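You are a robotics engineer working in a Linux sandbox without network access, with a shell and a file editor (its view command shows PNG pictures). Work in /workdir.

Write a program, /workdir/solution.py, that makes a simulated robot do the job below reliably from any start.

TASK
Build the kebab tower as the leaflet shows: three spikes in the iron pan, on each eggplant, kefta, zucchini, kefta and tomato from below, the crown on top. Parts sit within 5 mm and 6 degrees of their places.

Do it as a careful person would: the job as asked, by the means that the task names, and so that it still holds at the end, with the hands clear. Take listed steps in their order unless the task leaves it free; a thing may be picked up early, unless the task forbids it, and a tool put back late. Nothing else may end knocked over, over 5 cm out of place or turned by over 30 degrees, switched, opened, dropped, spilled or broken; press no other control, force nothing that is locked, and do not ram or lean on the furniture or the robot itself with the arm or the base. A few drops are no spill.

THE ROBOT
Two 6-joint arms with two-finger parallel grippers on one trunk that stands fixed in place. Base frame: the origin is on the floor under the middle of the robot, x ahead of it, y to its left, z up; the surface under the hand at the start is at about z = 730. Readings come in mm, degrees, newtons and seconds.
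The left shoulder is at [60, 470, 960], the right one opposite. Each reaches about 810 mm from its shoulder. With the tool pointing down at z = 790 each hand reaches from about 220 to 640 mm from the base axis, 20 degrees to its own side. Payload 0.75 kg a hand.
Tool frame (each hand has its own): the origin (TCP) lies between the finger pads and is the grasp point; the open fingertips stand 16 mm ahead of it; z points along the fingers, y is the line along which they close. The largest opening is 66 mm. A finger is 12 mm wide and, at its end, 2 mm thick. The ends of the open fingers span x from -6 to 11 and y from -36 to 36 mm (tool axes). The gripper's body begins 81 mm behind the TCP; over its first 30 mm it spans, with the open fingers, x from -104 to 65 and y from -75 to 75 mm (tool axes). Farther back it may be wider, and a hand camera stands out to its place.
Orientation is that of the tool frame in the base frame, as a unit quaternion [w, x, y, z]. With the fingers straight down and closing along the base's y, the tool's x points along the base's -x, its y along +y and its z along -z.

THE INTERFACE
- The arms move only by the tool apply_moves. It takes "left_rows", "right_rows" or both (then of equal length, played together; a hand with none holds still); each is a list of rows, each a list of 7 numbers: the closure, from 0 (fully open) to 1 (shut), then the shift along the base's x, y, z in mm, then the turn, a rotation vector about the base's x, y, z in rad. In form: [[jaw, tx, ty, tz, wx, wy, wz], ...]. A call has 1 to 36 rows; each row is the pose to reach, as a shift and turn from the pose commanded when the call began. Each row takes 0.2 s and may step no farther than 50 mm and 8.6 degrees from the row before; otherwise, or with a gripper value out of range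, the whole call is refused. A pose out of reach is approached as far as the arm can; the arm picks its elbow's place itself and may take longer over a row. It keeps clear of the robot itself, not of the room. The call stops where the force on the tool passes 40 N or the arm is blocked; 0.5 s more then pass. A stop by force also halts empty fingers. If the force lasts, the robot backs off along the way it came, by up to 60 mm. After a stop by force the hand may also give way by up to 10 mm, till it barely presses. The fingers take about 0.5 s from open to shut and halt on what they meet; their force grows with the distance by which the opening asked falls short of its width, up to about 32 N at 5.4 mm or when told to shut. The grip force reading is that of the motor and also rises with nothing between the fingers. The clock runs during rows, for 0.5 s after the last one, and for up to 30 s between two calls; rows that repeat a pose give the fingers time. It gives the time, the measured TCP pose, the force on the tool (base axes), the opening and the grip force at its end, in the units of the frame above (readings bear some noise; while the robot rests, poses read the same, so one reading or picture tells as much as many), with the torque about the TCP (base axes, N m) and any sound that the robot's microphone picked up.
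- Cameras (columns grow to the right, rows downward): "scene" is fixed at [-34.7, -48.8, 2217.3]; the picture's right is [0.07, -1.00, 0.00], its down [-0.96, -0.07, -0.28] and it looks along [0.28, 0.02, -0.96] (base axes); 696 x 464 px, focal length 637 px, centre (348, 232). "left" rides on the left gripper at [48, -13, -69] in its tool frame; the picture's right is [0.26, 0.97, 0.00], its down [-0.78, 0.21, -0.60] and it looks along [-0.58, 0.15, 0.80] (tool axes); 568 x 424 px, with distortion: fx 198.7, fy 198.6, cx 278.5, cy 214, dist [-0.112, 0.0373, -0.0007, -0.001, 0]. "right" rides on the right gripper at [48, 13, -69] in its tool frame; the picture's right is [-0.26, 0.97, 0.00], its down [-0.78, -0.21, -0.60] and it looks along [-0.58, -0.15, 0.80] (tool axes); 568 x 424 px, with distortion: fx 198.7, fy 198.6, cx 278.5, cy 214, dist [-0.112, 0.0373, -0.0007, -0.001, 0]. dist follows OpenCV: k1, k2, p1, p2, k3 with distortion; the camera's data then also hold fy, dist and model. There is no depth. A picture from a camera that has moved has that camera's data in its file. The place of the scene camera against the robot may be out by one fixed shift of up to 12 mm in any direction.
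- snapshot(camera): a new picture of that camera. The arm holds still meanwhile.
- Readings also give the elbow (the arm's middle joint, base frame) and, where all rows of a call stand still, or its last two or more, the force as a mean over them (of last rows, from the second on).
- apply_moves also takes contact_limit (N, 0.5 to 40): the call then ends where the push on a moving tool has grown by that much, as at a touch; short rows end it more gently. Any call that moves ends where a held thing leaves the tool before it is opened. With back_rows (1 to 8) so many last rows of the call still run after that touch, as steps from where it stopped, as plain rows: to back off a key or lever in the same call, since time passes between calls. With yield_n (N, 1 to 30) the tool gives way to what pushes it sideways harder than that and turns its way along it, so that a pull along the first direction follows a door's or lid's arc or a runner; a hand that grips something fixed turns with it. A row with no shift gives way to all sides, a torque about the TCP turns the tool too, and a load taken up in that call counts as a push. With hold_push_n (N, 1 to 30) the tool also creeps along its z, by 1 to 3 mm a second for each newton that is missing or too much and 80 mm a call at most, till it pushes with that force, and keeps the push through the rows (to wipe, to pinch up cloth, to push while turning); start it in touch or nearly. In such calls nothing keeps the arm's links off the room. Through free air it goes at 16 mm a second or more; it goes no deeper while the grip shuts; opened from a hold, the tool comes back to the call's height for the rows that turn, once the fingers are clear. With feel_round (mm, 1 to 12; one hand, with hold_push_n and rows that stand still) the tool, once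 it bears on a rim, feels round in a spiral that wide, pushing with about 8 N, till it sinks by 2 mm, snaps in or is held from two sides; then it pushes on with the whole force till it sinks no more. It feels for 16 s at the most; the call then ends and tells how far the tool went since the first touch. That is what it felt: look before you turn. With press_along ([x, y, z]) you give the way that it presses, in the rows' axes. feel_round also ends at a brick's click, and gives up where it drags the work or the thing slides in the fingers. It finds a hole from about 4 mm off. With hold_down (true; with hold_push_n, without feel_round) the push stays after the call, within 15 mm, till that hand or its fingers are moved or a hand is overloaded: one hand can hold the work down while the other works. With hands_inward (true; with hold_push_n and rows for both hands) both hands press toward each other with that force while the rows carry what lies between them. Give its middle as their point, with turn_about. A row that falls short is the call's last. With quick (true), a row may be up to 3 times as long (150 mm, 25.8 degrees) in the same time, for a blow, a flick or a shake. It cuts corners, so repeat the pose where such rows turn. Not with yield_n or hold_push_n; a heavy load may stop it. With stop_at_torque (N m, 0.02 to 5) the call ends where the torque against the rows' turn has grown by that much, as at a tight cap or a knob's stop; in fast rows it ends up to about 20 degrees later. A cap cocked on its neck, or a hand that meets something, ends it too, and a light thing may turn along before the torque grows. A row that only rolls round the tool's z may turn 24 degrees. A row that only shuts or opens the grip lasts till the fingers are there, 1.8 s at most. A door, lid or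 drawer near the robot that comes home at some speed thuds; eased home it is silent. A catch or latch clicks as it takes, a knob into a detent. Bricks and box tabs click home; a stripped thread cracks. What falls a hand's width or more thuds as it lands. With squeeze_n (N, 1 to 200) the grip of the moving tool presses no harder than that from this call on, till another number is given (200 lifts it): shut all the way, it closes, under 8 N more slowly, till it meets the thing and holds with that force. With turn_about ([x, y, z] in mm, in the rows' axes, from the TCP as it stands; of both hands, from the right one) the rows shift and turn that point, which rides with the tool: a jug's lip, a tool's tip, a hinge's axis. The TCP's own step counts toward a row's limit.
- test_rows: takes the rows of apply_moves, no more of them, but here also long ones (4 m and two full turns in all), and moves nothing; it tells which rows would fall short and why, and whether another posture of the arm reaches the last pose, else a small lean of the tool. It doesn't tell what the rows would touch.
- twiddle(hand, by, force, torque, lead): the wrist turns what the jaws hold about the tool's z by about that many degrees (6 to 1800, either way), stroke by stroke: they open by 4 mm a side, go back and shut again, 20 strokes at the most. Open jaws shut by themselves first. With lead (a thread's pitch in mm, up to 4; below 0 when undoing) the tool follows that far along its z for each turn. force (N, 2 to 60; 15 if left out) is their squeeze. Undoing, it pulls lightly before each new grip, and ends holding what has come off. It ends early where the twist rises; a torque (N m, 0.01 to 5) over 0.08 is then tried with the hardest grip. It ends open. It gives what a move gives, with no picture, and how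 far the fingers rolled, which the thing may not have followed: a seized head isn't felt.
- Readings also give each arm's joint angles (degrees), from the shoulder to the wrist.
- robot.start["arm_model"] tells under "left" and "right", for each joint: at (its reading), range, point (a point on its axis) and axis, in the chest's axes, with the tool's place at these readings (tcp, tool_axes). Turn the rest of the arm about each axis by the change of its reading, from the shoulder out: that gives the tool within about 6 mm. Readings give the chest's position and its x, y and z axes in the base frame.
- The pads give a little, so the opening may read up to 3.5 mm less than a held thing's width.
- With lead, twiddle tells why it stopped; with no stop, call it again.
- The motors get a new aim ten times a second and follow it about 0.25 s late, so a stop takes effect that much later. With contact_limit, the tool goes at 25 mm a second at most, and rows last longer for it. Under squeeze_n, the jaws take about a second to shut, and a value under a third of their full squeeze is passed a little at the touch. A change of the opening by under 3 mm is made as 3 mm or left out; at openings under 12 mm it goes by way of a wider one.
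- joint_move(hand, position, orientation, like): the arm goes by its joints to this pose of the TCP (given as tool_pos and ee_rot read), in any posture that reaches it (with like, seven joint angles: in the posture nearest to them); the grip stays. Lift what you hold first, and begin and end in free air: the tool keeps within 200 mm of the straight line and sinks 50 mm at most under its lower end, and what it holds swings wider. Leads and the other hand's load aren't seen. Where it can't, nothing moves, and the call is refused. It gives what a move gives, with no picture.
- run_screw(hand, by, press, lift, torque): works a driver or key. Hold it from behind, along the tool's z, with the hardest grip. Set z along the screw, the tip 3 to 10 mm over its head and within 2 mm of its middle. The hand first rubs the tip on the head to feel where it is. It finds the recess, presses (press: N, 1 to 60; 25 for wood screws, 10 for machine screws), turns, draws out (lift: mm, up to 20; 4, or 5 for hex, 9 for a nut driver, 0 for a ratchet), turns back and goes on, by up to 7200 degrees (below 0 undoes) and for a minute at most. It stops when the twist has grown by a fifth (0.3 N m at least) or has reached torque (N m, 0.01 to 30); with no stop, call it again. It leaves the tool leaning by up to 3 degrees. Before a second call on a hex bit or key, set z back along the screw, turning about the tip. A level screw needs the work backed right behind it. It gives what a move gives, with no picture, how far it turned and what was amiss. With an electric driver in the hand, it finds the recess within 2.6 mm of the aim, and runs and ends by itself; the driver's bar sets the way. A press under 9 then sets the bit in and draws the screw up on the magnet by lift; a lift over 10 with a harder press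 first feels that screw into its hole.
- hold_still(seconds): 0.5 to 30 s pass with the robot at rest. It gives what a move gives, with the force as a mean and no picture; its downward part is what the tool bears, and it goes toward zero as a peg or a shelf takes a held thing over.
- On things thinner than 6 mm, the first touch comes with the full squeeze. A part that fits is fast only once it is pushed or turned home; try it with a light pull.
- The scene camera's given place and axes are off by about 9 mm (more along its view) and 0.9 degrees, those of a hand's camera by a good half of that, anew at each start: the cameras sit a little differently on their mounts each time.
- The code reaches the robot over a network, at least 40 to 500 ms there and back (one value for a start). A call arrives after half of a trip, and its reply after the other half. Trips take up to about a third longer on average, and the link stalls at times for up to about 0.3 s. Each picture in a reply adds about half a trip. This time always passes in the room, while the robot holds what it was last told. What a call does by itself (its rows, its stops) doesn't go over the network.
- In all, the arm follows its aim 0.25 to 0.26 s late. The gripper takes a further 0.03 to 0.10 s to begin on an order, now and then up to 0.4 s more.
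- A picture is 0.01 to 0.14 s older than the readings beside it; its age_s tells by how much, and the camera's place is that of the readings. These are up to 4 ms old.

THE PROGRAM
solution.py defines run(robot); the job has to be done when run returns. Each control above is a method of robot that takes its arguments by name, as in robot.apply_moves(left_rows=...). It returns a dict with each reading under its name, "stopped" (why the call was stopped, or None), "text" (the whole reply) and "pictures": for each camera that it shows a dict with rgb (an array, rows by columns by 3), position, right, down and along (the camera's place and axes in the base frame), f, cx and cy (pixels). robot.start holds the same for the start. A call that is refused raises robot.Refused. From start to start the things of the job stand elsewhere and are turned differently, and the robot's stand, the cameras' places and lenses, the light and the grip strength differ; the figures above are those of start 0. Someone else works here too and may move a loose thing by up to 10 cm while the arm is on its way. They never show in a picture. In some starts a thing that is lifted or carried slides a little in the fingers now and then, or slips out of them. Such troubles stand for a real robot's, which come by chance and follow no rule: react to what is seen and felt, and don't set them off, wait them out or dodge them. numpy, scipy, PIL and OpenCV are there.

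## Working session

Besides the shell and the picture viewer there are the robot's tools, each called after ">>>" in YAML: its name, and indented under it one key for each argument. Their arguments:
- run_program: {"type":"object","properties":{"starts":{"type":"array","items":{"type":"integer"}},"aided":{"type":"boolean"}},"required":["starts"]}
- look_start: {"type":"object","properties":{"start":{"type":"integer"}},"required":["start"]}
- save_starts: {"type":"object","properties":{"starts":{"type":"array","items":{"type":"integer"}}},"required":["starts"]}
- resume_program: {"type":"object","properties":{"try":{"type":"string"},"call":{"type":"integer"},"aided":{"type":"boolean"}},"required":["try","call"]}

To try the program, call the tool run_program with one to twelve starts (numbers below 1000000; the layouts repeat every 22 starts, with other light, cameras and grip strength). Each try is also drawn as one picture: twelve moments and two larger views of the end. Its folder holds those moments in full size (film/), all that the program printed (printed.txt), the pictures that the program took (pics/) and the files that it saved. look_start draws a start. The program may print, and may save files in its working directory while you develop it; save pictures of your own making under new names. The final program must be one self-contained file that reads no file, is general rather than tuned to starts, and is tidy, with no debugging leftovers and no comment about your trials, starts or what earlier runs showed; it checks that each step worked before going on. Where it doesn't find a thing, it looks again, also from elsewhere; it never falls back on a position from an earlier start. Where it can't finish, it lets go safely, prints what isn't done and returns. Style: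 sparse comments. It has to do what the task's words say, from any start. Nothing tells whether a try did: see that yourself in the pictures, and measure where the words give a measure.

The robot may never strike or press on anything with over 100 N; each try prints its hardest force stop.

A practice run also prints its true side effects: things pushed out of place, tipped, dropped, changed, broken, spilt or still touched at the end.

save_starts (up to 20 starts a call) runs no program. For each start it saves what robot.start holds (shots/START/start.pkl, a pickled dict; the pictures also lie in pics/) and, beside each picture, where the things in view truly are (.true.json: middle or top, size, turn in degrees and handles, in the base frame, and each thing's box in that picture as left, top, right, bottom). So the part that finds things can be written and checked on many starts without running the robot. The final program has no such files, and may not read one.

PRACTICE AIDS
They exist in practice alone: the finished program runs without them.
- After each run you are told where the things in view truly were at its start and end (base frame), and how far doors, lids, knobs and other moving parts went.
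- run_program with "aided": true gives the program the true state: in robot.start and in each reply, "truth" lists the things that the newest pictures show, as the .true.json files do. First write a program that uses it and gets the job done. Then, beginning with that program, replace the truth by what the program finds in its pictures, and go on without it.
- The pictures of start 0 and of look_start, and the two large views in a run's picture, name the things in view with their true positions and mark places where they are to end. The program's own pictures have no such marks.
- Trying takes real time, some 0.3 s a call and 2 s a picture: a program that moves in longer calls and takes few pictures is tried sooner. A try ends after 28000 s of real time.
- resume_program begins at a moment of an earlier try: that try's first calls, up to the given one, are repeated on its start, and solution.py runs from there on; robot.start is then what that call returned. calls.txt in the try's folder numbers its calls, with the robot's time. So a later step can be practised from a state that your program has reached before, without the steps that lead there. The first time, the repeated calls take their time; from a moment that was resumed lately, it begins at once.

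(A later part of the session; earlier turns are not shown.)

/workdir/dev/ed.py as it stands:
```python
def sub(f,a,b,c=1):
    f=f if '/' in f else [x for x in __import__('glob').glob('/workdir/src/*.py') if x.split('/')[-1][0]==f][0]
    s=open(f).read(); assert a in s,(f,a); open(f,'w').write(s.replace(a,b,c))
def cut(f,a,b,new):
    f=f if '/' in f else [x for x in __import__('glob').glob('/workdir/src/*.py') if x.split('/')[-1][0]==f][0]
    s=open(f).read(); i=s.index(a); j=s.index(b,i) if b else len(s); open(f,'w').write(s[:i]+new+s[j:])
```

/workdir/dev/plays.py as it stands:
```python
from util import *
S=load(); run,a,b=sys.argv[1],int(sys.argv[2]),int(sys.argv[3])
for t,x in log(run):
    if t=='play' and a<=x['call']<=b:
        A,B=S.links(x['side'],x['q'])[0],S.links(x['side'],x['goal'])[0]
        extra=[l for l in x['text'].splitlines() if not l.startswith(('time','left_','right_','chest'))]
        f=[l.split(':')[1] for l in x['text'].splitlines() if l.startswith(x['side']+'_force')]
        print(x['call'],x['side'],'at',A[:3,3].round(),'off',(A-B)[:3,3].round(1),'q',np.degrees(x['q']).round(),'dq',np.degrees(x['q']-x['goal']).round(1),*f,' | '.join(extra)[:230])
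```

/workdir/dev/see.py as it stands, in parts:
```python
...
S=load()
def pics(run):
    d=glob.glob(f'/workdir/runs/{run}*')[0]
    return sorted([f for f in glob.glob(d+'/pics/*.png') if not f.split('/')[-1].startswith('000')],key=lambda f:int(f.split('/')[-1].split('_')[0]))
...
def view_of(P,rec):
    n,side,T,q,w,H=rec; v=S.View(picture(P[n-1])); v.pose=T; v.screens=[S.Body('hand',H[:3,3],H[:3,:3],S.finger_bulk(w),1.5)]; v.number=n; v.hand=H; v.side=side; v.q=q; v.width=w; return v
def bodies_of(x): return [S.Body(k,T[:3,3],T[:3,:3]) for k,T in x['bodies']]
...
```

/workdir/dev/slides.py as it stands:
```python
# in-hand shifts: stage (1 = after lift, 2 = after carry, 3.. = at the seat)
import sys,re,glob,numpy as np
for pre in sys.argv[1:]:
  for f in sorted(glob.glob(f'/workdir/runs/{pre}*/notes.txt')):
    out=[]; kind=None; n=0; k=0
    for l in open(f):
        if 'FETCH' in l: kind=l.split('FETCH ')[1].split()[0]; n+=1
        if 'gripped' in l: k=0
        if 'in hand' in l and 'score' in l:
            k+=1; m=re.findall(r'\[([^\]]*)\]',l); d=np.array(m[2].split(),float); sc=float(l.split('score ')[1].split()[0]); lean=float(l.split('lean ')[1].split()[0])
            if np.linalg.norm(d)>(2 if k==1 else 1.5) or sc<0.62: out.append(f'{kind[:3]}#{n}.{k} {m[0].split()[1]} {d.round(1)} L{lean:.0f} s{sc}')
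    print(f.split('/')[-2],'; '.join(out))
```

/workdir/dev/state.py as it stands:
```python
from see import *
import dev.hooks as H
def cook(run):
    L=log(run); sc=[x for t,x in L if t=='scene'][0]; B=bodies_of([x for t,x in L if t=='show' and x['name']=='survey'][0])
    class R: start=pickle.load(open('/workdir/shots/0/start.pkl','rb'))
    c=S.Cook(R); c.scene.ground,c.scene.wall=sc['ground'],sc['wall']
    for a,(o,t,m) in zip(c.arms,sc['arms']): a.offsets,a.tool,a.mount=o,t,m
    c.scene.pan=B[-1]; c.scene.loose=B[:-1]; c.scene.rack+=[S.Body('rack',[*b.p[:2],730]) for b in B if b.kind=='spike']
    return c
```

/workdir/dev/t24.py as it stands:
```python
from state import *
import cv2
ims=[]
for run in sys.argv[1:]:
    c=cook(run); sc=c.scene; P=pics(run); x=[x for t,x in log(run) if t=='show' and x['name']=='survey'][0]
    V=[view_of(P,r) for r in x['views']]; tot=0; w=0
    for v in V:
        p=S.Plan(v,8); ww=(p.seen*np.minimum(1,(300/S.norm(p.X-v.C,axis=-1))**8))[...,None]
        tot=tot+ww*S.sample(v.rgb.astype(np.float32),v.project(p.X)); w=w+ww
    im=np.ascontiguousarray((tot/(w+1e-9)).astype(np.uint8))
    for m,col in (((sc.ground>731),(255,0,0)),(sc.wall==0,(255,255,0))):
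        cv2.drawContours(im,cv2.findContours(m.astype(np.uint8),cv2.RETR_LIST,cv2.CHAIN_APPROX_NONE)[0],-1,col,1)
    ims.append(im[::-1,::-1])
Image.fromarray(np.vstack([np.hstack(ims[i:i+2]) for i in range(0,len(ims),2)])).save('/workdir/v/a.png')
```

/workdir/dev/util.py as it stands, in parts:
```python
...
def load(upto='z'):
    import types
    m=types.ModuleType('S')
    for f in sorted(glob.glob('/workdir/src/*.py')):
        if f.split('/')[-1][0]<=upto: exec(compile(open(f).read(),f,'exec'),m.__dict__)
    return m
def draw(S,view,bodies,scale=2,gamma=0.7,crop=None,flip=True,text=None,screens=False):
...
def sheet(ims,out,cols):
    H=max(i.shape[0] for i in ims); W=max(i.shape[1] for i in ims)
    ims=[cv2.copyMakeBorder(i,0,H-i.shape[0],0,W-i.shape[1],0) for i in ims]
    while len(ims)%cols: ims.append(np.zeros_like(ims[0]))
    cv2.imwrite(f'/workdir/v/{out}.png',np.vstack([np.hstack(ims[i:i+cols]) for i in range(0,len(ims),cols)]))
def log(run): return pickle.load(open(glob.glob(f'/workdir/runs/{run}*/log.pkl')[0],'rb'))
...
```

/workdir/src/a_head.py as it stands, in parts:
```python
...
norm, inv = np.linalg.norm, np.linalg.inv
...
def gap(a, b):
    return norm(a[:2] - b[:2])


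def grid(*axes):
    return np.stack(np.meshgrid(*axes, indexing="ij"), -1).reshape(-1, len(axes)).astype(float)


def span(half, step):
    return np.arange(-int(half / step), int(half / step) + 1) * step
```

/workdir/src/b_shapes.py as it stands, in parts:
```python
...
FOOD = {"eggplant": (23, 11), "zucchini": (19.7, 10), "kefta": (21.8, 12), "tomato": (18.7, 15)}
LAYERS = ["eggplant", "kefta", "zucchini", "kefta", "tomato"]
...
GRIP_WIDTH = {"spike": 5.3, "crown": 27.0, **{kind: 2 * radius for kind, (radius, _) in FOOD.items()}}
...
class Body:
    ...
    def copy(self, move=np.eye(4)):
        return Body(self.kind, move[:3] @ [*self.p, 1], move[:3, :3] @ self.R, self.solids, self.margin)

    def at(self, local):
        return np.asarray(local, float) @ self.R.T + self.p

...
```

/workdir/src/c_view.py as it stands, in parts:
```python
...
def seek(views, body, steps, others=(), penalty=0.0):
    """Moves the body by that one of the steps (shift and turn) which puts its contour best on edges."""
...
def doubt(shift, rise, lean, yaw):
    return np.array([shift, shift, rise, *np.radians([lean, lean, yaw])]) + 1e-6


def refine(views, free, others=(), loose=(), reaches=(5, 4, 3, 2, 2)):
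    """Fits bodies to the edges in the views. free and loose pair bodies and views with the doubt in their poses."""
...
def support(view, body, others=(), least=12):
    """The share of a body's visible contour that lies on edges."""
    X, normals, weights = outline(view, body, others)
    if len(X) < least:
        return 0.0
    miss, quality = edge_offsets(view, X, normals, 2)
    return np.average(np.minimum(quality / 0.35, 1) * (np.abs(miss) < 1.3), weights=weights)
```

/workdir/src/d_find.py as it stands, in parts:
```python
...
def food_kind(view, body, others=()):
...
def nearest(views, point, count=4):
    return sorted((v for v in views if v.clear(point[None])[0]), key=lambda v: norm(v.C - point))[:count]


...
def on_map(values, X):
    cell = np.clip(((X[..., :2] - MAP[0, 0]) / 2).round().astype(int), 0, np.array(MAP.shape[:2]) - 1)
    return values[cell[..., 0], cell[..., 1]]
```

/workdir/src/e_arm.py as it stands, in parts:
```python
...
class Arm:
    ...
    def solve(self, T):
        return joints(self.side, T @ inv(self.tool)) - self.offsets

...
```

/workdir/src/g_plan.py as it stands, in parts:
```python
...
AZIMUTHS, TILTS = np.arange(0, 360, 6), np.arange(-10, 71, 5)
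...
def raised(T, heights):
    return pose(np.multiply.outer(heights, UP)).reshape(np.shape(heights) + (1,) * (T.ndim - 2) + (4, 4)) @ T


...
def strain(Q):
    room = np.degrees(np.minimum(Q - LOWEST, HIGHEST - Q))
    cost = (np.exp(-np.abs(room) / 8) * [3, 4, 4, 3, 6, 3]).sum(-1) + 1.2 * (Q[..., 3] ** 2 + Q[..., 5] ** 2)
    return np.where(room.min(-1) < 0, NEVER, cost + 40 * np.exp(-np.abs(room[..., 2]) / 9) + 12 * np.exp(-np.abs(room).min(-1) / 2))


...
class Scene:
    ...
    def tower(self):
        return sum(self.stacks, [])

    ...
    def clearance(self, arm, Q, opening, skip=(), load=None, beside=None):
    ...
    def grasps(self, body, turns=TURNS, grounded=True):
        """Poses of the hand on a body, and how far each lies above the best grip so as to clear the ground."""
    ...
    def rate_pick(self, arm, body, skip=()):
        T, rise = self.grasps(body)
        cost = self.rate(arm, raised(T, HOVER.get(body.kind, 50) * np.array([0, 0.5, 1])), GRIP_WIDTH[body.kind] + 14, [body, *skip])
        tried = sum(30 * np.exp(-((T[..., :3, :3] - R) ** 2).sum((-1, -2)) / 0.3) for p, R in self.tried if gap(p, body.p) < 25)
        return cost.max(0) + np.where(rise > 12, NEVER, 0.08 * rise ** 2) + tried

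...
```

```bash
cd /workdir && python3 dev/slides.py 015; grep -v "found \(kefta\|tomato\|zucc\|egg\|crown\)" runs/015_start13/notes.txt | sed -n '8,36p' | cut -c1-220; grep -n "SOUND\|LOST\|STOPPED\|NOT ENT" runs/015*/notes.txt | cut -c9-150
```

```text
015_start10 spi#3.1 p39 [ 0.5  0.  -2. ] L0 s0.89; spi#3.2 p41 [-1.  -0.4  3.6] L2 s0.8
015_start11 spi#2.2 p32 [1.8 0.  0.8] L1 s0.88; kef#8.1 p94 [-2.6 -0.1  1.4] L18 s0.89
015_start13 spi#1.3 p21 [-1.1 -0.1  4.3] L2 s0.83; spi#1.4 p23 [-0.8 -0.4  3.3] L1 s0.82; spi#4.1 p72 [ 0.5 -0.  -2. ] L1 s0.8
015_start15 spi#1.2 p19 [-1.9 -0.6  4.9] L2 s0.76; egg#5.2 p63 [ 0.9  0.  -1.4] L2 s0.89; egg#6.2 p72 [-1.2 -0.   3.4] L1 s0.9; kef#9.3 p103 [-0.8 -0.2  1.3] L1 s0.71; tom#18.1 p184 [-1.2  0.6  2.8] L4 s0.94; tom#18.2 p186 [ 1.5 -0.2 -2.8] L2 s0.9
[c34 p14 26s] found spike [ 535.85 -261.66  734.03] lean 0.41 score 0.9
[c34 p14 27s] FETCH spike 0 [ 536.54 -151.13  733.9 ] costs [7.23 8.57 7.65 5.53 6.36 5.51 4.35 5.03 2.89]
[c34 p14 27s]   pick right heading -11.39 tilt 40.0 rise 0.0
[c36 p15 27s]   confirm spike [-3.69  1.01 -0.03] lean 0.25 score 0.85
[c36 p15 27s]   confirm spike [-1.97  1.02  0.26] lean 0.49 score 0.84
[c38 p16 27s]   confirm spike [ 2.16 -1.17  0.4 ] lean 0.21 score 0.88
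[c40 p16 27s]   gripped 5.0 of 5.3 miss [-0.37  0.67  0.43] 31.0
[c42 p17 28s]   in hand 1 [58.18  0.1  72.55] [0. 0. 0.] lean 0.11 score 0.88 width 5.0
[c42 p17 28s]   approach cost 2.44 height 0.0 heading 41.85 [43.18 54.9  54.26 -0.61 28.87  4.95]
[c46 p19 28s]   in hand 10 [58.3   0.1  72.57] [ 0.12 -0.    0.03] lean 1.04 score 0.78 width 5.0
[c46 p19 28s]   measure side shift [-2.86 -3.78  2.44] base moved [-3.17 -0.82  1.17] lean 1.4 0.25 scores [0.75 0.59 1.   0.79]
[c46 p19 28s]   miss [ 1.54  1.78 83.66] above 27.0 force [-8.4, -8.3, -1.7]
[c49 p21 29s]   in hand 10 [57.07 -0.   76.94] [-1.13 -0.11  4.34] lean 2.09 score 0.83 width 5.0
[c49 p21 29s]   measure side shift [-1.19 -1.    0.66] base moved [0.76 0.33 1.5 ] lean 2.05 0.29 scores [0.89 0.52 0.86 0.75]
[c49 p21 29s]   miss [-0.27  1.7  19.8 ] above 27.0 force [-4.6, -4.2, 1.1]
[c52 p23 29s]   in hand 10 [56.37 -0.32 79.46] [-0.76 -0.39  3.3 ] lean 1.18 score 0.82 width 5.0
[c52 p23 29s]   measure side shift [ 1.29  1.27 -0.01] base moved [-0.15 -0.35  0.06] lean 1.17 0.04 scores [0.86 0.54 0.84 0.63]
[c52 p23 29s]   miss [ 1.26 -0.44 23.46] above 27.0 force [-1.6, -1.2, 1.5]
[c55 p25 29s]   in hand 1 [57.11 -0.28 79.23] [ 0.73 -0.    0.06] lean 0.67 score 0.82 width 5.0
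[c55 p25 29s]   measure side shift [-1.48 -1.55  1.  ] base moved [ 0.25  0.26 -0.04] lean 0.68 0.26 scores [0.85 0.47 0.79 0.74]
[c55 p25 29s]   miss [ 0.18 -0.26 15.35] above 27.0 force [0.6, -0.1, 4.4]
[c60 p27 29s]   PLACED spike [1.07 0.96 2.12] 0.3 [0.28 0.11] ['eggplant', 'eggplant']
[c60 p27 29s] TROUBLE the spike is not seen in its place
[c92 p41 34s] found pan [513.61   5.02 729.84] -0.36
[c92 p41 41s] found spike [ 534.74 -206.5   733.95] lean 0.41 score 0.96
[c92 p41 41s] found spike [ 534.3  -262.23  734.29] lean 0.38 score 0.94
[c92 p41 41s]   PLACED spike [-2.74  2.76 -6.3 ] 0.74 [0.28 0.27 0.27] ['eggplant', 'eggplant', 'eggplant']
[c92 p41 41s] FETCH spike 0 [ 534.74 -206.5   733.95] costs [7.55 7.65 5.65 5.51 4.25 2.85]
[c92 p41 41s]   pick right heading -17.68 tilt 40.0 rise 0.0
_start10/notes.txt:289:[c403 p180 66s]   NOT ENTERED
_start17/notes.txt:191:[c258 p118 47s]   NOT ENTERED
_start17/notes.txt:198:[c265 p122 47s]   NOT ENTERED
_start17/notes.txt:205:[c272 p126 48s]   NOT ENTERED
_start17/notes.txt:212:[c279 p130 48s]   NOT ENTERED
_start17/notes.txt:222:[c289 p136 48s]   NOT ENTEREDTraceback (most recent call last):
  File "/workdir/dev/slides.py", line 11, in <module>
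    if np.linalg.norm(d)>(2 if k==1 else 1.5) or sc<0.62: out.append(f'{kind[:3]}#{n}.{k} {m[0].split()[1]} {d.round(1)} L{lean:.0f} s{sc}')
                                                                        ~~~~^^^^
TypeError: 'NoneType' object is not subscriptable
```

```bash
cd /workdir && python3 dev/see.py 015_start13 measure 0 4 70 2.3 4; sed -i "s/if 'in hand' in l and 'score' in l:/if '  in hand' in l and 'score' in l:/; s/if 'FETCH' in l: kind=l.split('FETCH ')\[1\].split()\[0\]; n+=1/if 'FETCH' in l: kind=l.split('FETCH ')[1].split()[0]; n+=1\n        if 'RELAY' in l: kind='relay'/" dev/slides.py
```

```text
(no output)
```

View /workdir/v/a.png

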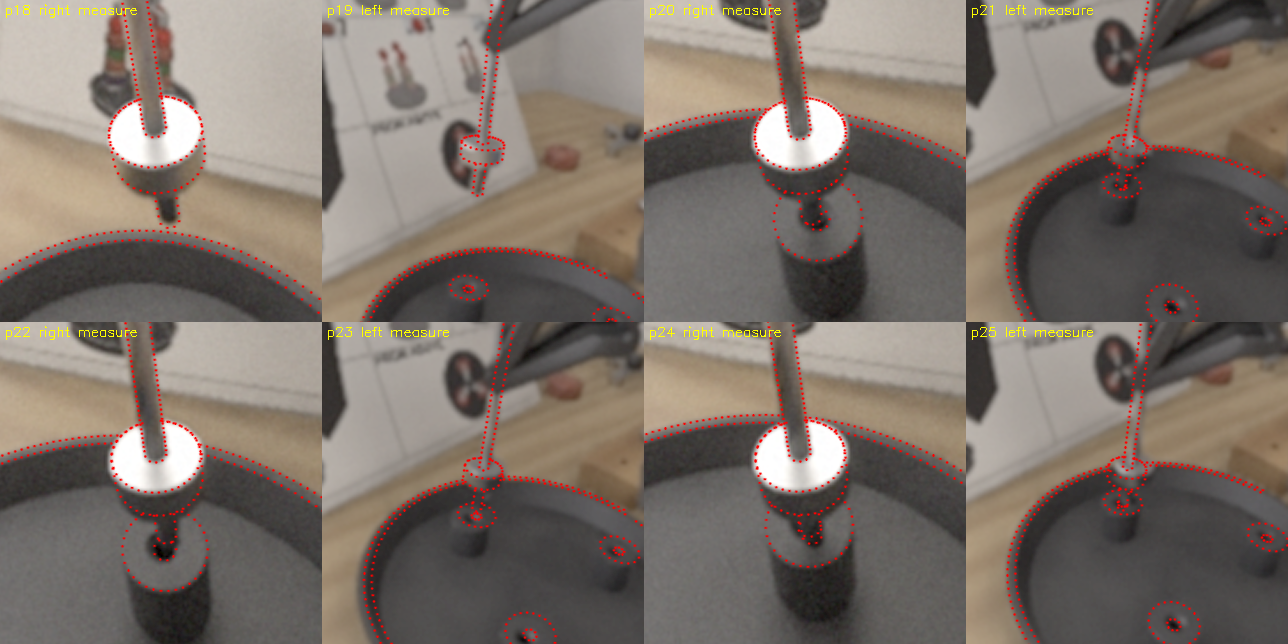

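```bash
cd /workdir && python3 dev/plays.py 015_start13 44 58 | cut -c1-135; python3 dev/slides.py 015_start1[6-9] | cut -c1-900; grep -n -B12 -m1 "TROUBLE" runs/015_start19/notes.txt | cut -c1-200; grep -n -B2 -m1 "TROUBLE" runs/015_start16/notes.txt | cut -c1-200;  sed -n '178,226p' runs/015_start17/notes.txt | grep "miss\|NOT\|approach\|TROU\|measure" | cut -c1-170
```

```text
44 left at [483. 122. 907.] off [0.2 1.3 1.1] q [-35.  25.  91. -22.  37.  37.] dq [ 0.1 -0.2 -0.   0.3  0.2 -0.1]  [-5.5, 3.6, 0.5] le
47 right at [562.   3. 861.] off [-1.3 -0.8 -3.7] q [43. 51. 58. -1. 28.  6.] dq [-0.   0.   0.5  0.4 -0.4 -0.3]  [-4.6, -4.2, 1.1] rig
50 right at [563.   3. 867.] off [-0.8 -1.2 -1.6] q [44. 51. 55. -2. 33.  6.] dq [ 0.  -0.1  0.5 -0.4 -0.2  0.5]  [-1.6, -1.2, 1.5] rig
53 right at [563.   5. 858.] off [0.1 0.1 4. ] q [44. 53. 53. -2. 34.  6.] dq [ 0.1 -0.5  0.3 -0.4 -0.2  0.2]  [0.6, -0.1, 4.4] right j
56 right at [566.   7. 858.] off [ 2.9  3.2 14.7] q [44. 53. 54. -2. 30.  6.] dq [ 0.  -1.  -0.  -0.1 -0.8 -0.3]  [3.4, 3.8, 10.8] righ
58 right at [563.   3. 968.] off [ 0.5 -0.8  1. ] q [43. 46. 45. -1. 48.  5.] dq [-0.  -0.3  0.5 -0.2 -0.5  0.1]  [0.6, 0.6, -3.4] righ
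015_start16 rel#0.2 p37 [1.9 0.2 0.9] L1 s0.81; spi#2.1 p52 [-0.2 -0.9  2.9] L0 s0.82
015_start17 spi#3.1 p41 [ 0.5 -0.  -2. ] L1 s0.89; zuc#11.1 p157 [-1.4  0.3  1.7] L21 s0.95; kef#15.2 p195 [ 4.6 -0.1  8.4] L2 s0.74; tom#17.2 p215 [ 1.4 -0.2 -1.3] L1 s0.94
015_start18 zuc#10.2 p108 [1.8 0.  3.5] L1 s0.8
015_start19 spi#2.1 p47 [-0.2 -0.4  2.9] L0 s0.83; spi#3.2 p60 [-2.3 -0.7  5.6] L2 s0.76; kef#9.1 p118 [-0.6 -0.3  2. ] L1 s0.89
243-[c373 p165 88s]   confirm kefta [-0.19 -1.74 -1.78] lean 0.59 score 0.92
244-[c375 p166 89s]   confirm kefta [ 0.04 -0.16 -0.02] lean 1.01 score 0.89
245-[c377 p166 89s]   gripped 41.3 of 43.6 miss [-0.71 -1.43  1.46] 4.4
246-[c379 p167 89s]   in hand 1 [ 4.42 -0.24  8.15] [-0.01 -0.24  0.18] lean 1.18 score 0.89 width 41.3
247-[c379 p167 89s]   approach cost 3.41 height 16.21 heading 49.44 [46.76 37.07 77.55  0.33 42.78 -4.61]
248-[c385 p169 90s]   in hand 4 [ 4.55 -0.2   7.82] [ 0.14  0.04 -0.33] lean 0.45 score 0.71 width 41.3
249-[c385 p169 90s]   measure side shift [ 0.87 -0.3   2.83] base moved [1.03 0.46 0.06] lean 0.71 0.47 scores [0.72 0.81 0.85 0.89]
250-[c385 p169 90s]   miss [-1.16 -0.37 92.41] above 83.5 force [0.3, -0.2, 1.7]
251-[c388 p171 90s]   in hand 1 [ 4.51 -0.34  7.91] [-0.07 -0.13  0.08] lean 0.78 score 0.78 width 41.3
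252-[c388 p171 90s]   measure side shift [ 1.03 -0.11  2.62] base moved [0.17 0.49 0.04] lean 0.72 0.56 scores [0.71 0.83 0.92 0.79]
253-[c388 p171 90s]   miss [-0.11  0.54 66.79] above 83.5 force [0.4, 0.2, 1.5]
254-[c393 p173 90s]   PLACED kefta [-1.06 -0.69 -3.51] 0.18 [0.62 0.57] ['kefta', 'kefta']
255:[c393 p173 90s] TROUBLE the kefta is not seen in its place
42-[c93 p37 51s]   in hand 1 [ 2.96 -0.01  9.77] [1.91 0.19 0.91] lean 1.07 score 0.81 width 36.4
43-[c98 p38 51s]   confirm tomato [ 0.23 -0.13  0.65] lean 4.51 score 0.99
44:[c98 p38 53s] TROUBLE no hand can bring the zucchini to its place
[c247 p113 46s]   gripped 38.8 of 39.4 miss [-1.32 -2.04  2.  ] 3.7
[c249 p114 46s]   approach cost 56.01 height 66.56 heading -42.64 [-40.64  68.12  33.8   -1.45  26.44   2.68]
[c255 p116 47s]   measure side shift [ 1.04 -0.36  1.8 ] base moved [ 1.73  0.33 -0.5 ] lean 0.64 0.37 scores [0.96 0.92 0.95 0.75]
[c255 p116 47s]   miss [ -1.5   -0.97 113.47] above 103.5 force [1.9, -0.9, 1.2]
[c258 p118 47s]   measure side shift [ 0.9  -0.51  0.82] base moved [-0.22 -0.23  0.01] lean 0.35 0.27 scores [0.96 0.88 0.92 0.71]
[c258 p118 47s]   miss [ 1.19 -0.21 97.68] above 103.5 force [5.2, -5.0, 0.0]
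[c258 p118 47s]   NOT ENTERED
[c262 p120 47s]   measure side shift [ 1.03 -0.35  1.8 ] base moved [-0.09 -0.22  0.06] lean 0.54 0.36 scores [0.94 0.94 1.   0.74]
[c262 p120 47s]   miss [-0.73  0.35 99.71] above 103.5 force [-6.3, 5.1, 0.5]
[c265 p122 47s]   measure side shift [0.13 0.14 0.98] base moved [-1.06  0.41  0.11] lean 0.31 0.61 scores [0.96 0.88 0.92 0.83]
[c265 p122 47s]   miss [-0.9  -0.66 92.52] above 103.5 force [4.9, -3.6, -1.1]
[c265 p122 47s]   NOT ENTERED
[c269 p124 48s]   measure side shift [ 1.18 -0.45  1.77] base moved [ 0.48 -0.37  0.04] lean 0.81 0.59 scores [0.93 0.92 0.91 0.77]
[c269 p124 48s]   miss [-1.53 -0.61 99.81] above 103.5 force [-7.2, 5.8, 0.6]
[c272 p126 48s]   measure side shift [0.55 0.17 1.91] base moved [-0.03  0.68  0.16] lean 0.13 0.42 scores [0.95 0.88 0.88 0.79]
[c272 p126 48s]   miss [ 1.23 -0.69 94.34] above 103.5 force [7.9, -6.6, -1.8]
[c272 p126 48s]   NOT ENTERED
[c276 p128 48s]   measure side shift [ 1.18 -0.43  1.78] base moved [ 0.71 -0.2   0.06] lean 0.52 0.43 scores [0.94 0.94 0.9  0.76]
[c276 p128 48s]   miss [ -0.29   0.87 100.87] above 103.5 force [-3.7, 3.8, 0.4]
[c279 p130 48s]   measure side shift [0.14 0.2  0.98] base moved [ 0.22  0.19 -0.04] lean 0.41 0.3 scores [0.96 0.9  0.92 0.75]
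[c279 p130 48s]   miss [  1.81  -1.04 101.15] above 103.5 force [6.7, -6.3, -0.2]
[c279 p130 48s]   NOT ENTERED
[c283 p132 48s]   measure side shift [0.28 0.06 0.95] base moved [-0.29 -0.03  0.12] lean 0.65 0.28 scores [0.95 0.9  0.92 0.82]
[c283 p132 48s]   miss [ 0.91  2.53 99.13] above 103.5 force [0.3, -0.2, 0.2]
[c286 p134 48s]   measure side shift [-0.    0.24  1.01] base moved [-0.07 -0.69  0.05] lean 0.86 0.31 scores [0.94 0.88 0.92 0.83]
[c286 p134 48s]   miss [ 0.05  2.27 98.54] above 103.5 force [-9.6, 7.7, -1.1]
[c289 p136 48s]   measure side shift [-0.01  0.24  1.  ] base moved [-0.39  0.46 -0.11] lean 0.5 0.29 scores [0.95 0.92 0.89 0.76]
[c289 p136 48s]   miss [  0.28  -0.83 101.16] above 103.5 force [6.7, -7.2, -0.1]
[c289 p136 48s]   NOT ENTERED
[c293 p138 48s]   measure side shift [ 0.98 -0.56  0.8 ] base moved [ 0.96 -0.56 -0.14] lean 0.74 0.15 scores [0.94 0.92 0.94 0.76]
[c293 p138 48s]   miss [-1.81 -0.2  98.37] above 103.5 force [-9.8, 7.9, -0.3]
[c295 p138 48s] TROUBLE the zucchini does not go in
```

```bash
cd /workdir && sed -n '255,300p' runs/015_start19/notes.txt | grep -v "tomato\|crown\|in hand\|measure" | cut -c1-170; python3 dev/see.py 015_start19 p172,p173 80 2.5 2
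```

```text
[c393 p173 90s] TROUBLE the kefta is not seen in its place
[c425 p187 105s] found kefta [ 447.44 -537.79  741.05] lean 0.63 score 1.0
[c425 p187 105s] found kefta [ 535.33 -129.67  753.27] lean 87.28 score 0.87
[c425 p187 106s] FETCH kefta 1 [ 447.44 -537.79  741.05] costs [   12.83 10004.03    12.74 10004.22]
[c425 p187 106s]   pick right heading -72.11 tilt 25.0 rise 2.06
[c427 p188 106s]   confirm kefta [ 0.86 -1.17  0.34] lean 1.33 score 0.97
[c429 p189 107s]   confirm kefta [-0.29  0.57  0.63] lean 0.96 score 0.94
[c431 p189 107s]   gripped 42.4 of 43.6 miss [ 0.47 -0.21  0.07] 4.7
[c433 p190 107s]   approach cost 3.36 height 16.21 heading 55.73 [ 45.61  37.14  77.18   4.86  43.73 -14.32]
[c438 p192 108s]   miss [-0.47 -2.28 91.57] above 83.5 force [1.4, 0.6, 2.2]
[c441 p194 108s]   miss [ 0.31 -0.19 66.87] above 83.5 force [0.4, 0.7, 2.1]
[c446 p196 108s]   PLACED kefta [-1.46 -2.   -4.31] 0.96 [0.46 0.63] ['kefta', 'kefta']
[c446 p196 109s] FETCH kefta 2 [ 535.33 -129.67  753.27] costs [10004.22]
[c446 p196 112s] TROUBLE no hand can bring the kefta to its place
[c478 p210 125s] found kefta [ 561.28 -293.65  752.21] lean 88.75 score 0.75
[c478 p210 127s] FETCH kefta 2 [ 561.28 -293.65  752.21] costs [20.13]
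[c478 p210 127s]   pick right heading 85.81 tilt 50.0 rise 5.18
[c480 p211 127s]   confirm kefta [-4.05  3.74 -0.49] lean 88.9 score 0.39
[c480 p211 128s] TROUBLE the kefta is not where it was
[c512 p225 146s] found kefta [512.47 324.52 742.5 ] lean 15.72 score 0.75
[c512 p225 147s] FETCH kefta 2 [512.47 324.52 742.5 ] costs [36.12]
[c512 p225 147s]   pick left heading 85.81 tilt 50.0 rise 8.79
[c514 p226 147s]   confirm kefta [-2.62 -2.35 -2.41] lean 6.44 score 0.62
[c516 p227 148s]   confirm kefta [-0.38  7.13 -0.04] lean 14.22 score 0.96
[c520 p227 148s]   gripped 33.5 of 43.6 miss [-2.1  -1.86 -2.92] 5.6
[c522 p227 148s] TROUBLE the kefta was not gripped
[c522 p227 148s] FETCH kefta 2 [509.46 329.31 740.06] costs [27.89]
[c522 p227 148s]   pick left heading -100.7 tilt 45.0 rise 5.06
[c525 p228 149s]   confirm kefta [-1.84 -4.47  8.  ] lean 82.65 score 0.57
[c525 p228 149s] TROUBLE the kefta is not where it was
```

View /workdir/v/a.png

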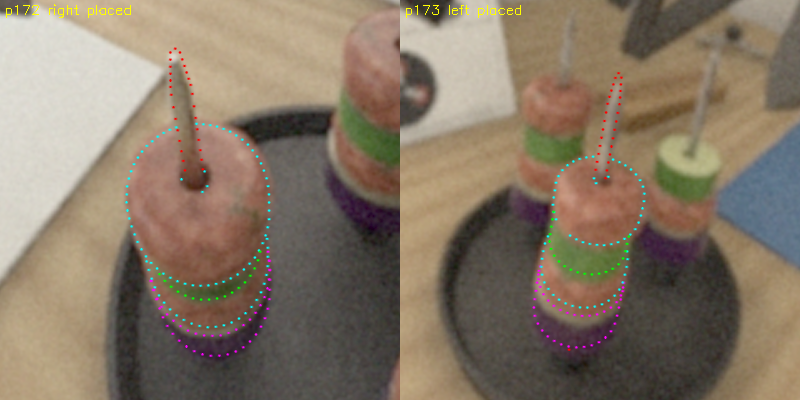

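```bash
cd /workdir/dev && cat > t26.py <<'E'
from state import *
res=[]
for run in sorted(d.split('/')[-1] for p in sys.argv[1:] for d in glob.glob(f'/workdir/runs/{p}*')):
    P=pics(run+'/'); tower={}
    for t,x in log(run+'/'):
        if t!='show' or x['name']!='placed' or len(x['views'])!=2: continue
        B=bodies_of(x); V=[view_of(P,r) for r in x['views']]; V[1].screens+=V[0].screens
        if B[0].kind not in S.FOOD: continue
        spike=B[1]; key=min([k for k in tower if S.gap(np.array(k),spike.p)<30] or [tuple(spike.p)]); n=len(B)-2
        rest=sum([v for k,v in tower.items() if k!=key],[])
        def seat(n): 
            z=S.COLLAR+sum(2*S.FOOD[k][1] for k in S.LAYERS[:n])+S.FOOD[S.LAYERS[n]][1]; return S.Body(S.LAYERS[n],spike.at([0,0,z]),spike.R)
        if S.LAYERS[n]!=B[0].kind: continue
        for truth,m,others in ((1,n,B[1:]+rest),(0,n+1,B[1:]+[seat(n)]+rest)):
            if m>4: continue
            part=seat(m); s0=part.copy()
            col0=[S.food_kind(v,part,others)==part.kind for v in V]
            W=[S.copy(v) for v in V]
            S.seek(W,part,S.grid(S.span(3,1),S.span(3,1),S.span(5,1),[0],[0],[0]),others,0.01)
            S.refine(W,[(part,S.doubt(2,3,2,0))],others,[(W[1],S.doubt(1,1,.2,.2))],(3,2,2))
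            sc=[S.support(v,part,others) for v in W]
            res.append((run,x['views'][0][0],truth,part.kind,sum(col0),sum(S.food_kind(v,part,others)==part.kind for v in W),max(sc),min(sc),part.p[2]-s0.p[2]))
        tower[key]=B[1:]+[seat(n)]
pickle.dump(res,open('/tmp/res26_%s.pkl'%sys.argv[1],'wb'))
E
grep -n "def log" -A4 util.py; sed -i 's#d=glob.glob(f.*runs/{run}\*.)\[0\]#d=sorted(glob.glob(f"/workdir/runs/{run}*".replace("/*","")))[0]#' see.py; grep -n "d=sorted" see.py
```

```text
32:def log(run): return pickle.load(open(glob.glob(f'/workdir/runs/{run}*/log.pkl')[0],'rb'))
33-def truth(s):
34-    T={}
35-    for c in ['scene','left','right']:
36-        for th in json.load(open(f'/workdir/shots/{s%22}/pics/000_{c}.true.json'))['things']: T[(th['name'],tuple(th['centre']))]=th
6:    d=sorted(glob.glob(f"/workdir/runs/{run}*".replace("/*","")))[0]
```

```bash
cd /workdir/dev && python3 - <<'E'
from ed import *
sub('/workdir/dev/util.py',"def log(run): return pickle.load(open(glob.glob(f'/workdir/runs/{run}*/log.pkl')[0],'rb'))","def rundir(run): return sorted(glob.glob(f'/workdir/runs/{run}') or glob.glob(f'/workdir/runs/{run}*'))[0]\ndef log(run): return pickle.load(open(rundir(run)+'/log.pkl','rb'))")
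sub('/workdir/dev/see.py','''sorted(glob.glob(f"/workdir/runs/{run}*".replace("/*","")))[0]''','rundir(run)')
sub('/workdir/dev/t26.py',"pics(run+'/')","pics(run)"); sub('/workdir/dev/t26.py',"log(run+'/')","log(run)")
E
(python3 t26.py 014 & python3 t26.py 015; wait); python3 - <<'E'
import pickle,numpy as np
R=pickle.load(open('/tmp/res26_014.pkl','rb'))+pickle.load(open('/tmp/res26_015.pkl','rb'))
for t in (1,0):
  for k in ('eggplant','kefta','zucchini','tomato'):
    X=np.array([r[4:] for r in R if r[2]==t and r[3]==k],float)
    if len(X): print(t,k,len(X),'col at seat',np.bincount(X[:,0].astype(int),minlength=3),'col fitted',np.bincount(X[:,1].astype(int),minlength=3),'max score',np.percentile(X[:,2],[0,5,50,95,100]).round(2),'dz',np.percentile(X[:,4],[0,5,50,95,100]).round(1))
print([ (r[0][4:],r[1],r[2],r[3],int(r[4]),int(r[5]),round(r[6],2)) for r in R if (r[2]==1 and r[4]<2) or (r[2]==0 and r[4]>0)])
E
```

```text
1 eggplant 41 col at seat [ 0  7 34] col fitted [ 0  7 34] max score [0.82 0.88 0.94 1.   1.  ] dz [-5.1 -3.7 -0.4  1.4  2.6]
1 kefta 72 col at seat [ 0  6 66] col fitted [ 0  6 66] max score [0.52 0.76 0.93 0.98 1.  ] dz [-6.2 -4.8 -1.4  1.7  2.7]
1 zucchini 38 col at seat [ 0  1 37] col fitted [ 0  1 37] max score [0.84 0.9  0.95 1.   1.  ] dz [-4.7 -3.8 -1.8  0.1  1. ]
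1 tomato 27 col at seat [ 0 17 10] col fitted [ 0 11 16] max score [0.91 0.91 0.97 1.   1.  ] dz [-4.3 -4.  -2.3 -0.5  1.2]
0 kefta 79 col at seat [79  0  0] col fitted [79  0  0] max score [0.22 0.31 0.44 0.77 0.98] dz [-10.   -8.1  -4.9  -1.4   0.2]
0 zucchini 39 col at seat [39  0  0] col fitted [39  0  0] max score [0.22 0.25 0.36 0.78 0.82] dz [-9.5 -8.5 -3.2  1.2  3.5]
0 tomato 33 col at seat [33  0  0] col fitted [33  0  0] max score [0.23 0.29 0.37 0.47 0.52] dz [-5.9 -5.6 -2.   2.2  3.2]
[('start11', 88, 1, 'eggplant', 1, 1, np.float64(0.97)), ('start11', 169, 1, 'kefta', 1, 1, np.float64(0.95)), ('start12', 89, 1, 'kefta', 1, 1, np.float64(0.88)), ('start12', 163, 1, 'tomato', 1, 1, np.float64(0.98)), ('start12', 174, 1, 'tomato', 1, 1, np.float64(1.0)), ('start12', 183, 1, 'tomato', 1, 1, np.float64(0.98)), ('start14', 51, 1, 'eggplant', 1, 1, np.float64(0.82)), ('start14', 89, 1, 'kefta', 1, 2, np.float64(0.95)), ('start9', 165, 1, 'tomato', 1, 2, np.float64(0.97)), ('start9', 178, 1, 'tomato', 1, 2, np.float64(0.97)), ('start10', 170, 1, 'kefta', 1, 1, np.float64(0.88)), ('start10', 185, 1, 'tomato', 1, 1, np.float64(0.97)), ('start10', 207, 1, 'tomato', 1, 2, np.float64(0.94)), ('start11', 79, 1, 'eggplant', 1, 1, np.float64(0.98)), ('start11', 150, 1, 'kefta', 1, 1, np.float64(0.95)), ('start11', 181, 1, 'tomato', 1, 1, np.float64(0.97)), ('start11', 192, 1, 'tomato', 1, 2, np.float64(0.97)), ('start11', 203, 1, 'tomato', 1, 1, np.float64(0.97)), ('start15', 66, 1, 'eggplant', 1, 1, np.float64(1.0)), ('start15', 77, 1, 'eggplant', 1, 1, np.float64(1.0)), ('start15', 171, 1, 'tomato', 1, 1, np.float64(0.96)), ('start15', 180, 1, 'tomato', 1, 1, np.float64(0.92)), ('start16', 88, 1, 'eggplant', 1, 1, np.float64(0.97)), ('start16', 106, 1, 'kefta', 1, 1, np.float64(0.87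)), ('start17', 59, 1, 'eggplant', 1, 1, np.float64(0.95)), ('start17', 162, 1, 'zucchini', 1, 1, np.float64(0.92)), ('start17', 220, 1, 'tomato', 1, 1, np.float64(0.95)), ('start17', 229, 1, 'tomato', 1, 2, np.float64(0.97)), ('start18', 167, 1, 'tomato', 1, 1, np.float64(0.97)), ('start18', 176, 1, 'tomato', 1, 2, np.float64(0.97)), ('start18', 185, 1, 'tomato', 1, 1, np.float64(1.0))]
```

```bash
cd /workdir/dev && cat > why.py <<'E'
from state import *
run=sys.argv[1]; c=cook(run); sc=c.scene
b=min(sc.loose,key=lambda b:S.gap(b.p,np.array(list(map(float,sys.argv[2:4]))))); print(run,b.kind,b.p,b.lean,'wall',S.on_map(sc.wall,b.p),'pan',sc.pan.p,[(o.kind,o.p.round()) for o in sc.loose if S.gap(o.p,b.p)<110])
for arm in c.arms:
    T,rise=sc.grasps(b); TT=S.raised(T,50*np.array([0,.5,1])); Q=arm.solve(TT); st=S.strain(Q).max(0)
    cl=sc.clearance(arm,Q,S.GRIP_WIDTH[b.kind]+14,[b]).min(0)
    print(arm.side,'reachable',(st<S.NEVER).sum(),'min strain',st.min(),'rate',sc.rate_pick(arm,b).min())
    ok=np.argwhere(st<S.NEVER); ok=ok[np.argsort(-cl[st<S.NEVER])][:5]
    for i,j in ok: print('   ',S.AZIMUTHS[i],S.TILTS[j],round(st[i,j],1),round(cl[i,j],1),round(rise[i,j],1))
E
python3 why.py 015_start16 675 181; python3 t24.py 015_start{16,17,18,19}; grep "found zucc\|FETCH zucc" ../runs/015_start16/notes.txt | cut -c1-150
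```

```text
015_start16 zucchini [682.52 174.77 740.42] 0.3497952293446078 wall 66.0 pan [410.25 -31.15 730.17] [('zucchini', array([683., 175., 740.]))]
left reachable 83 min strain 3.910298856060363 rate 10000.00090999888
    300 55 16.1 -34.0 3.3
    300 60 19.6 -36.0 3.1
    300 50 15.3 -38.0 3.5
    300 45 18.4 -38.0 3.5
    306 50 9.5 -40.0 3.4
right reachable 0 min strain 10000.0 rate 10000.00090999888
[c34 p14 30s] found zucchini [510.81 388.67 739.82] lean 0.95 score 0.99
[c34 p14 30s] found zucchini [373.79 244.72 746.89] lean 2.01 score 0.97
[c34 p14 30s] found zucchini [682.52 174.77 740.42] lean 0.35 score 0.99
[c295 p125 102s] FETCH zucchini 0 [373.79 244.72 746.89] costs [   13.45    16.   10006.25    12.3     14.97 10005.29    16.93    18.72 10005.98]
[c317 p134 105s] FETCH zucchini 1 [510.81 388.67 739.82] costs [   12.3  10005.29    16.93 10005.98]
[c338 p143 113s] FETCH zucchini 2 [682.52 174.77 740.42] costs [10005.98]
[c370 p157 135s] found zucchini [683.12 174.85 739.79] lean 0.5 score 0.99
[c370 p157 136s] FETCH zucchini 2 [683.12 174.85 739.79] costs [10006.32]
[c402 p171 158s] found zucchini [683.86 175.17 740.22] lean 0.42 score 0.99
[c402 p171 158s] FETCH zucchini 2 [683.86 175.17 740.22] costs [10006.08]
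[c434 p185 177s] found zucchini [682.95 174.01 740.34] lean 0.09 score 0.98
[c434 p185 177s] FETCH zucchini 2 [682.95 174.01 740.34] costs [10006.03]
```

View /workdir/v/a.png

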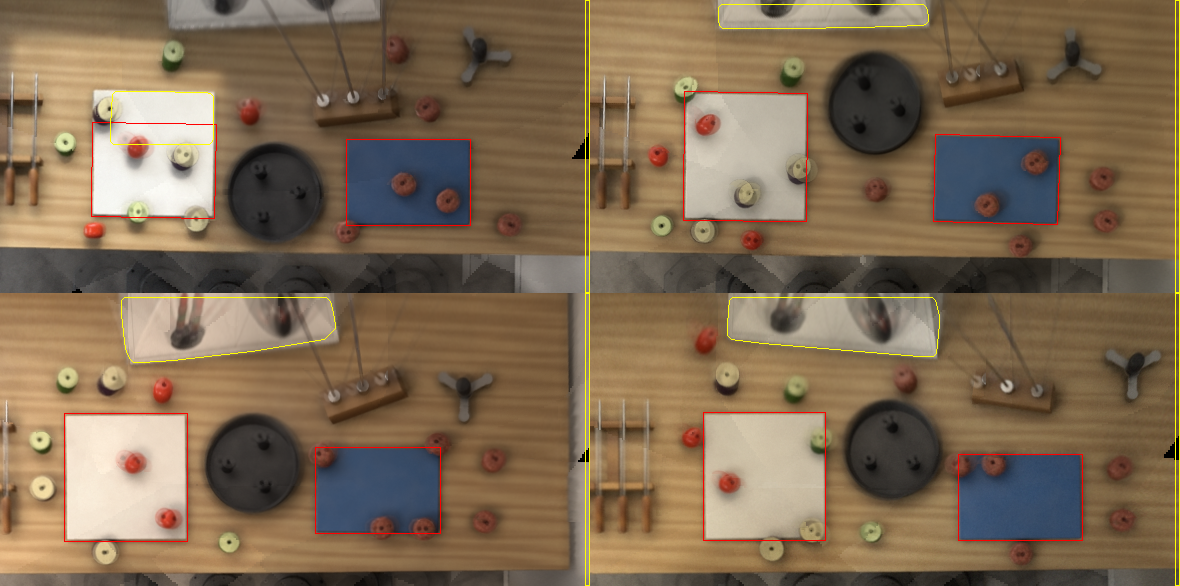

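```bash
cd /workdir/dev && cat > t27.py <<'E'
from state import *
run=sys.argv[1]; n=int(sys.argv[2]); p=np.array(list(map(float,sys.argv[3:6])))
P=pics(run); x=[x for t,x in log(run) if t=='show' and x['name']=='survey'][n]
V=S.nearest([view_of(P,r) for r in x['views']],p,6)
sheet([draw(S,v,[],1.6,.7,crop=(p,120),text=f'p{v.number} {S.norm(v.C-p):.0f}') for v in V],'a',3)
E
python3 t27.py 015_start13 1 608 86 748; python3 -c "import cv2;print(cv2.__version__, hasattr(cv2,'createLineSegmentDetector'))"
```

```text
4.12.0 True
```

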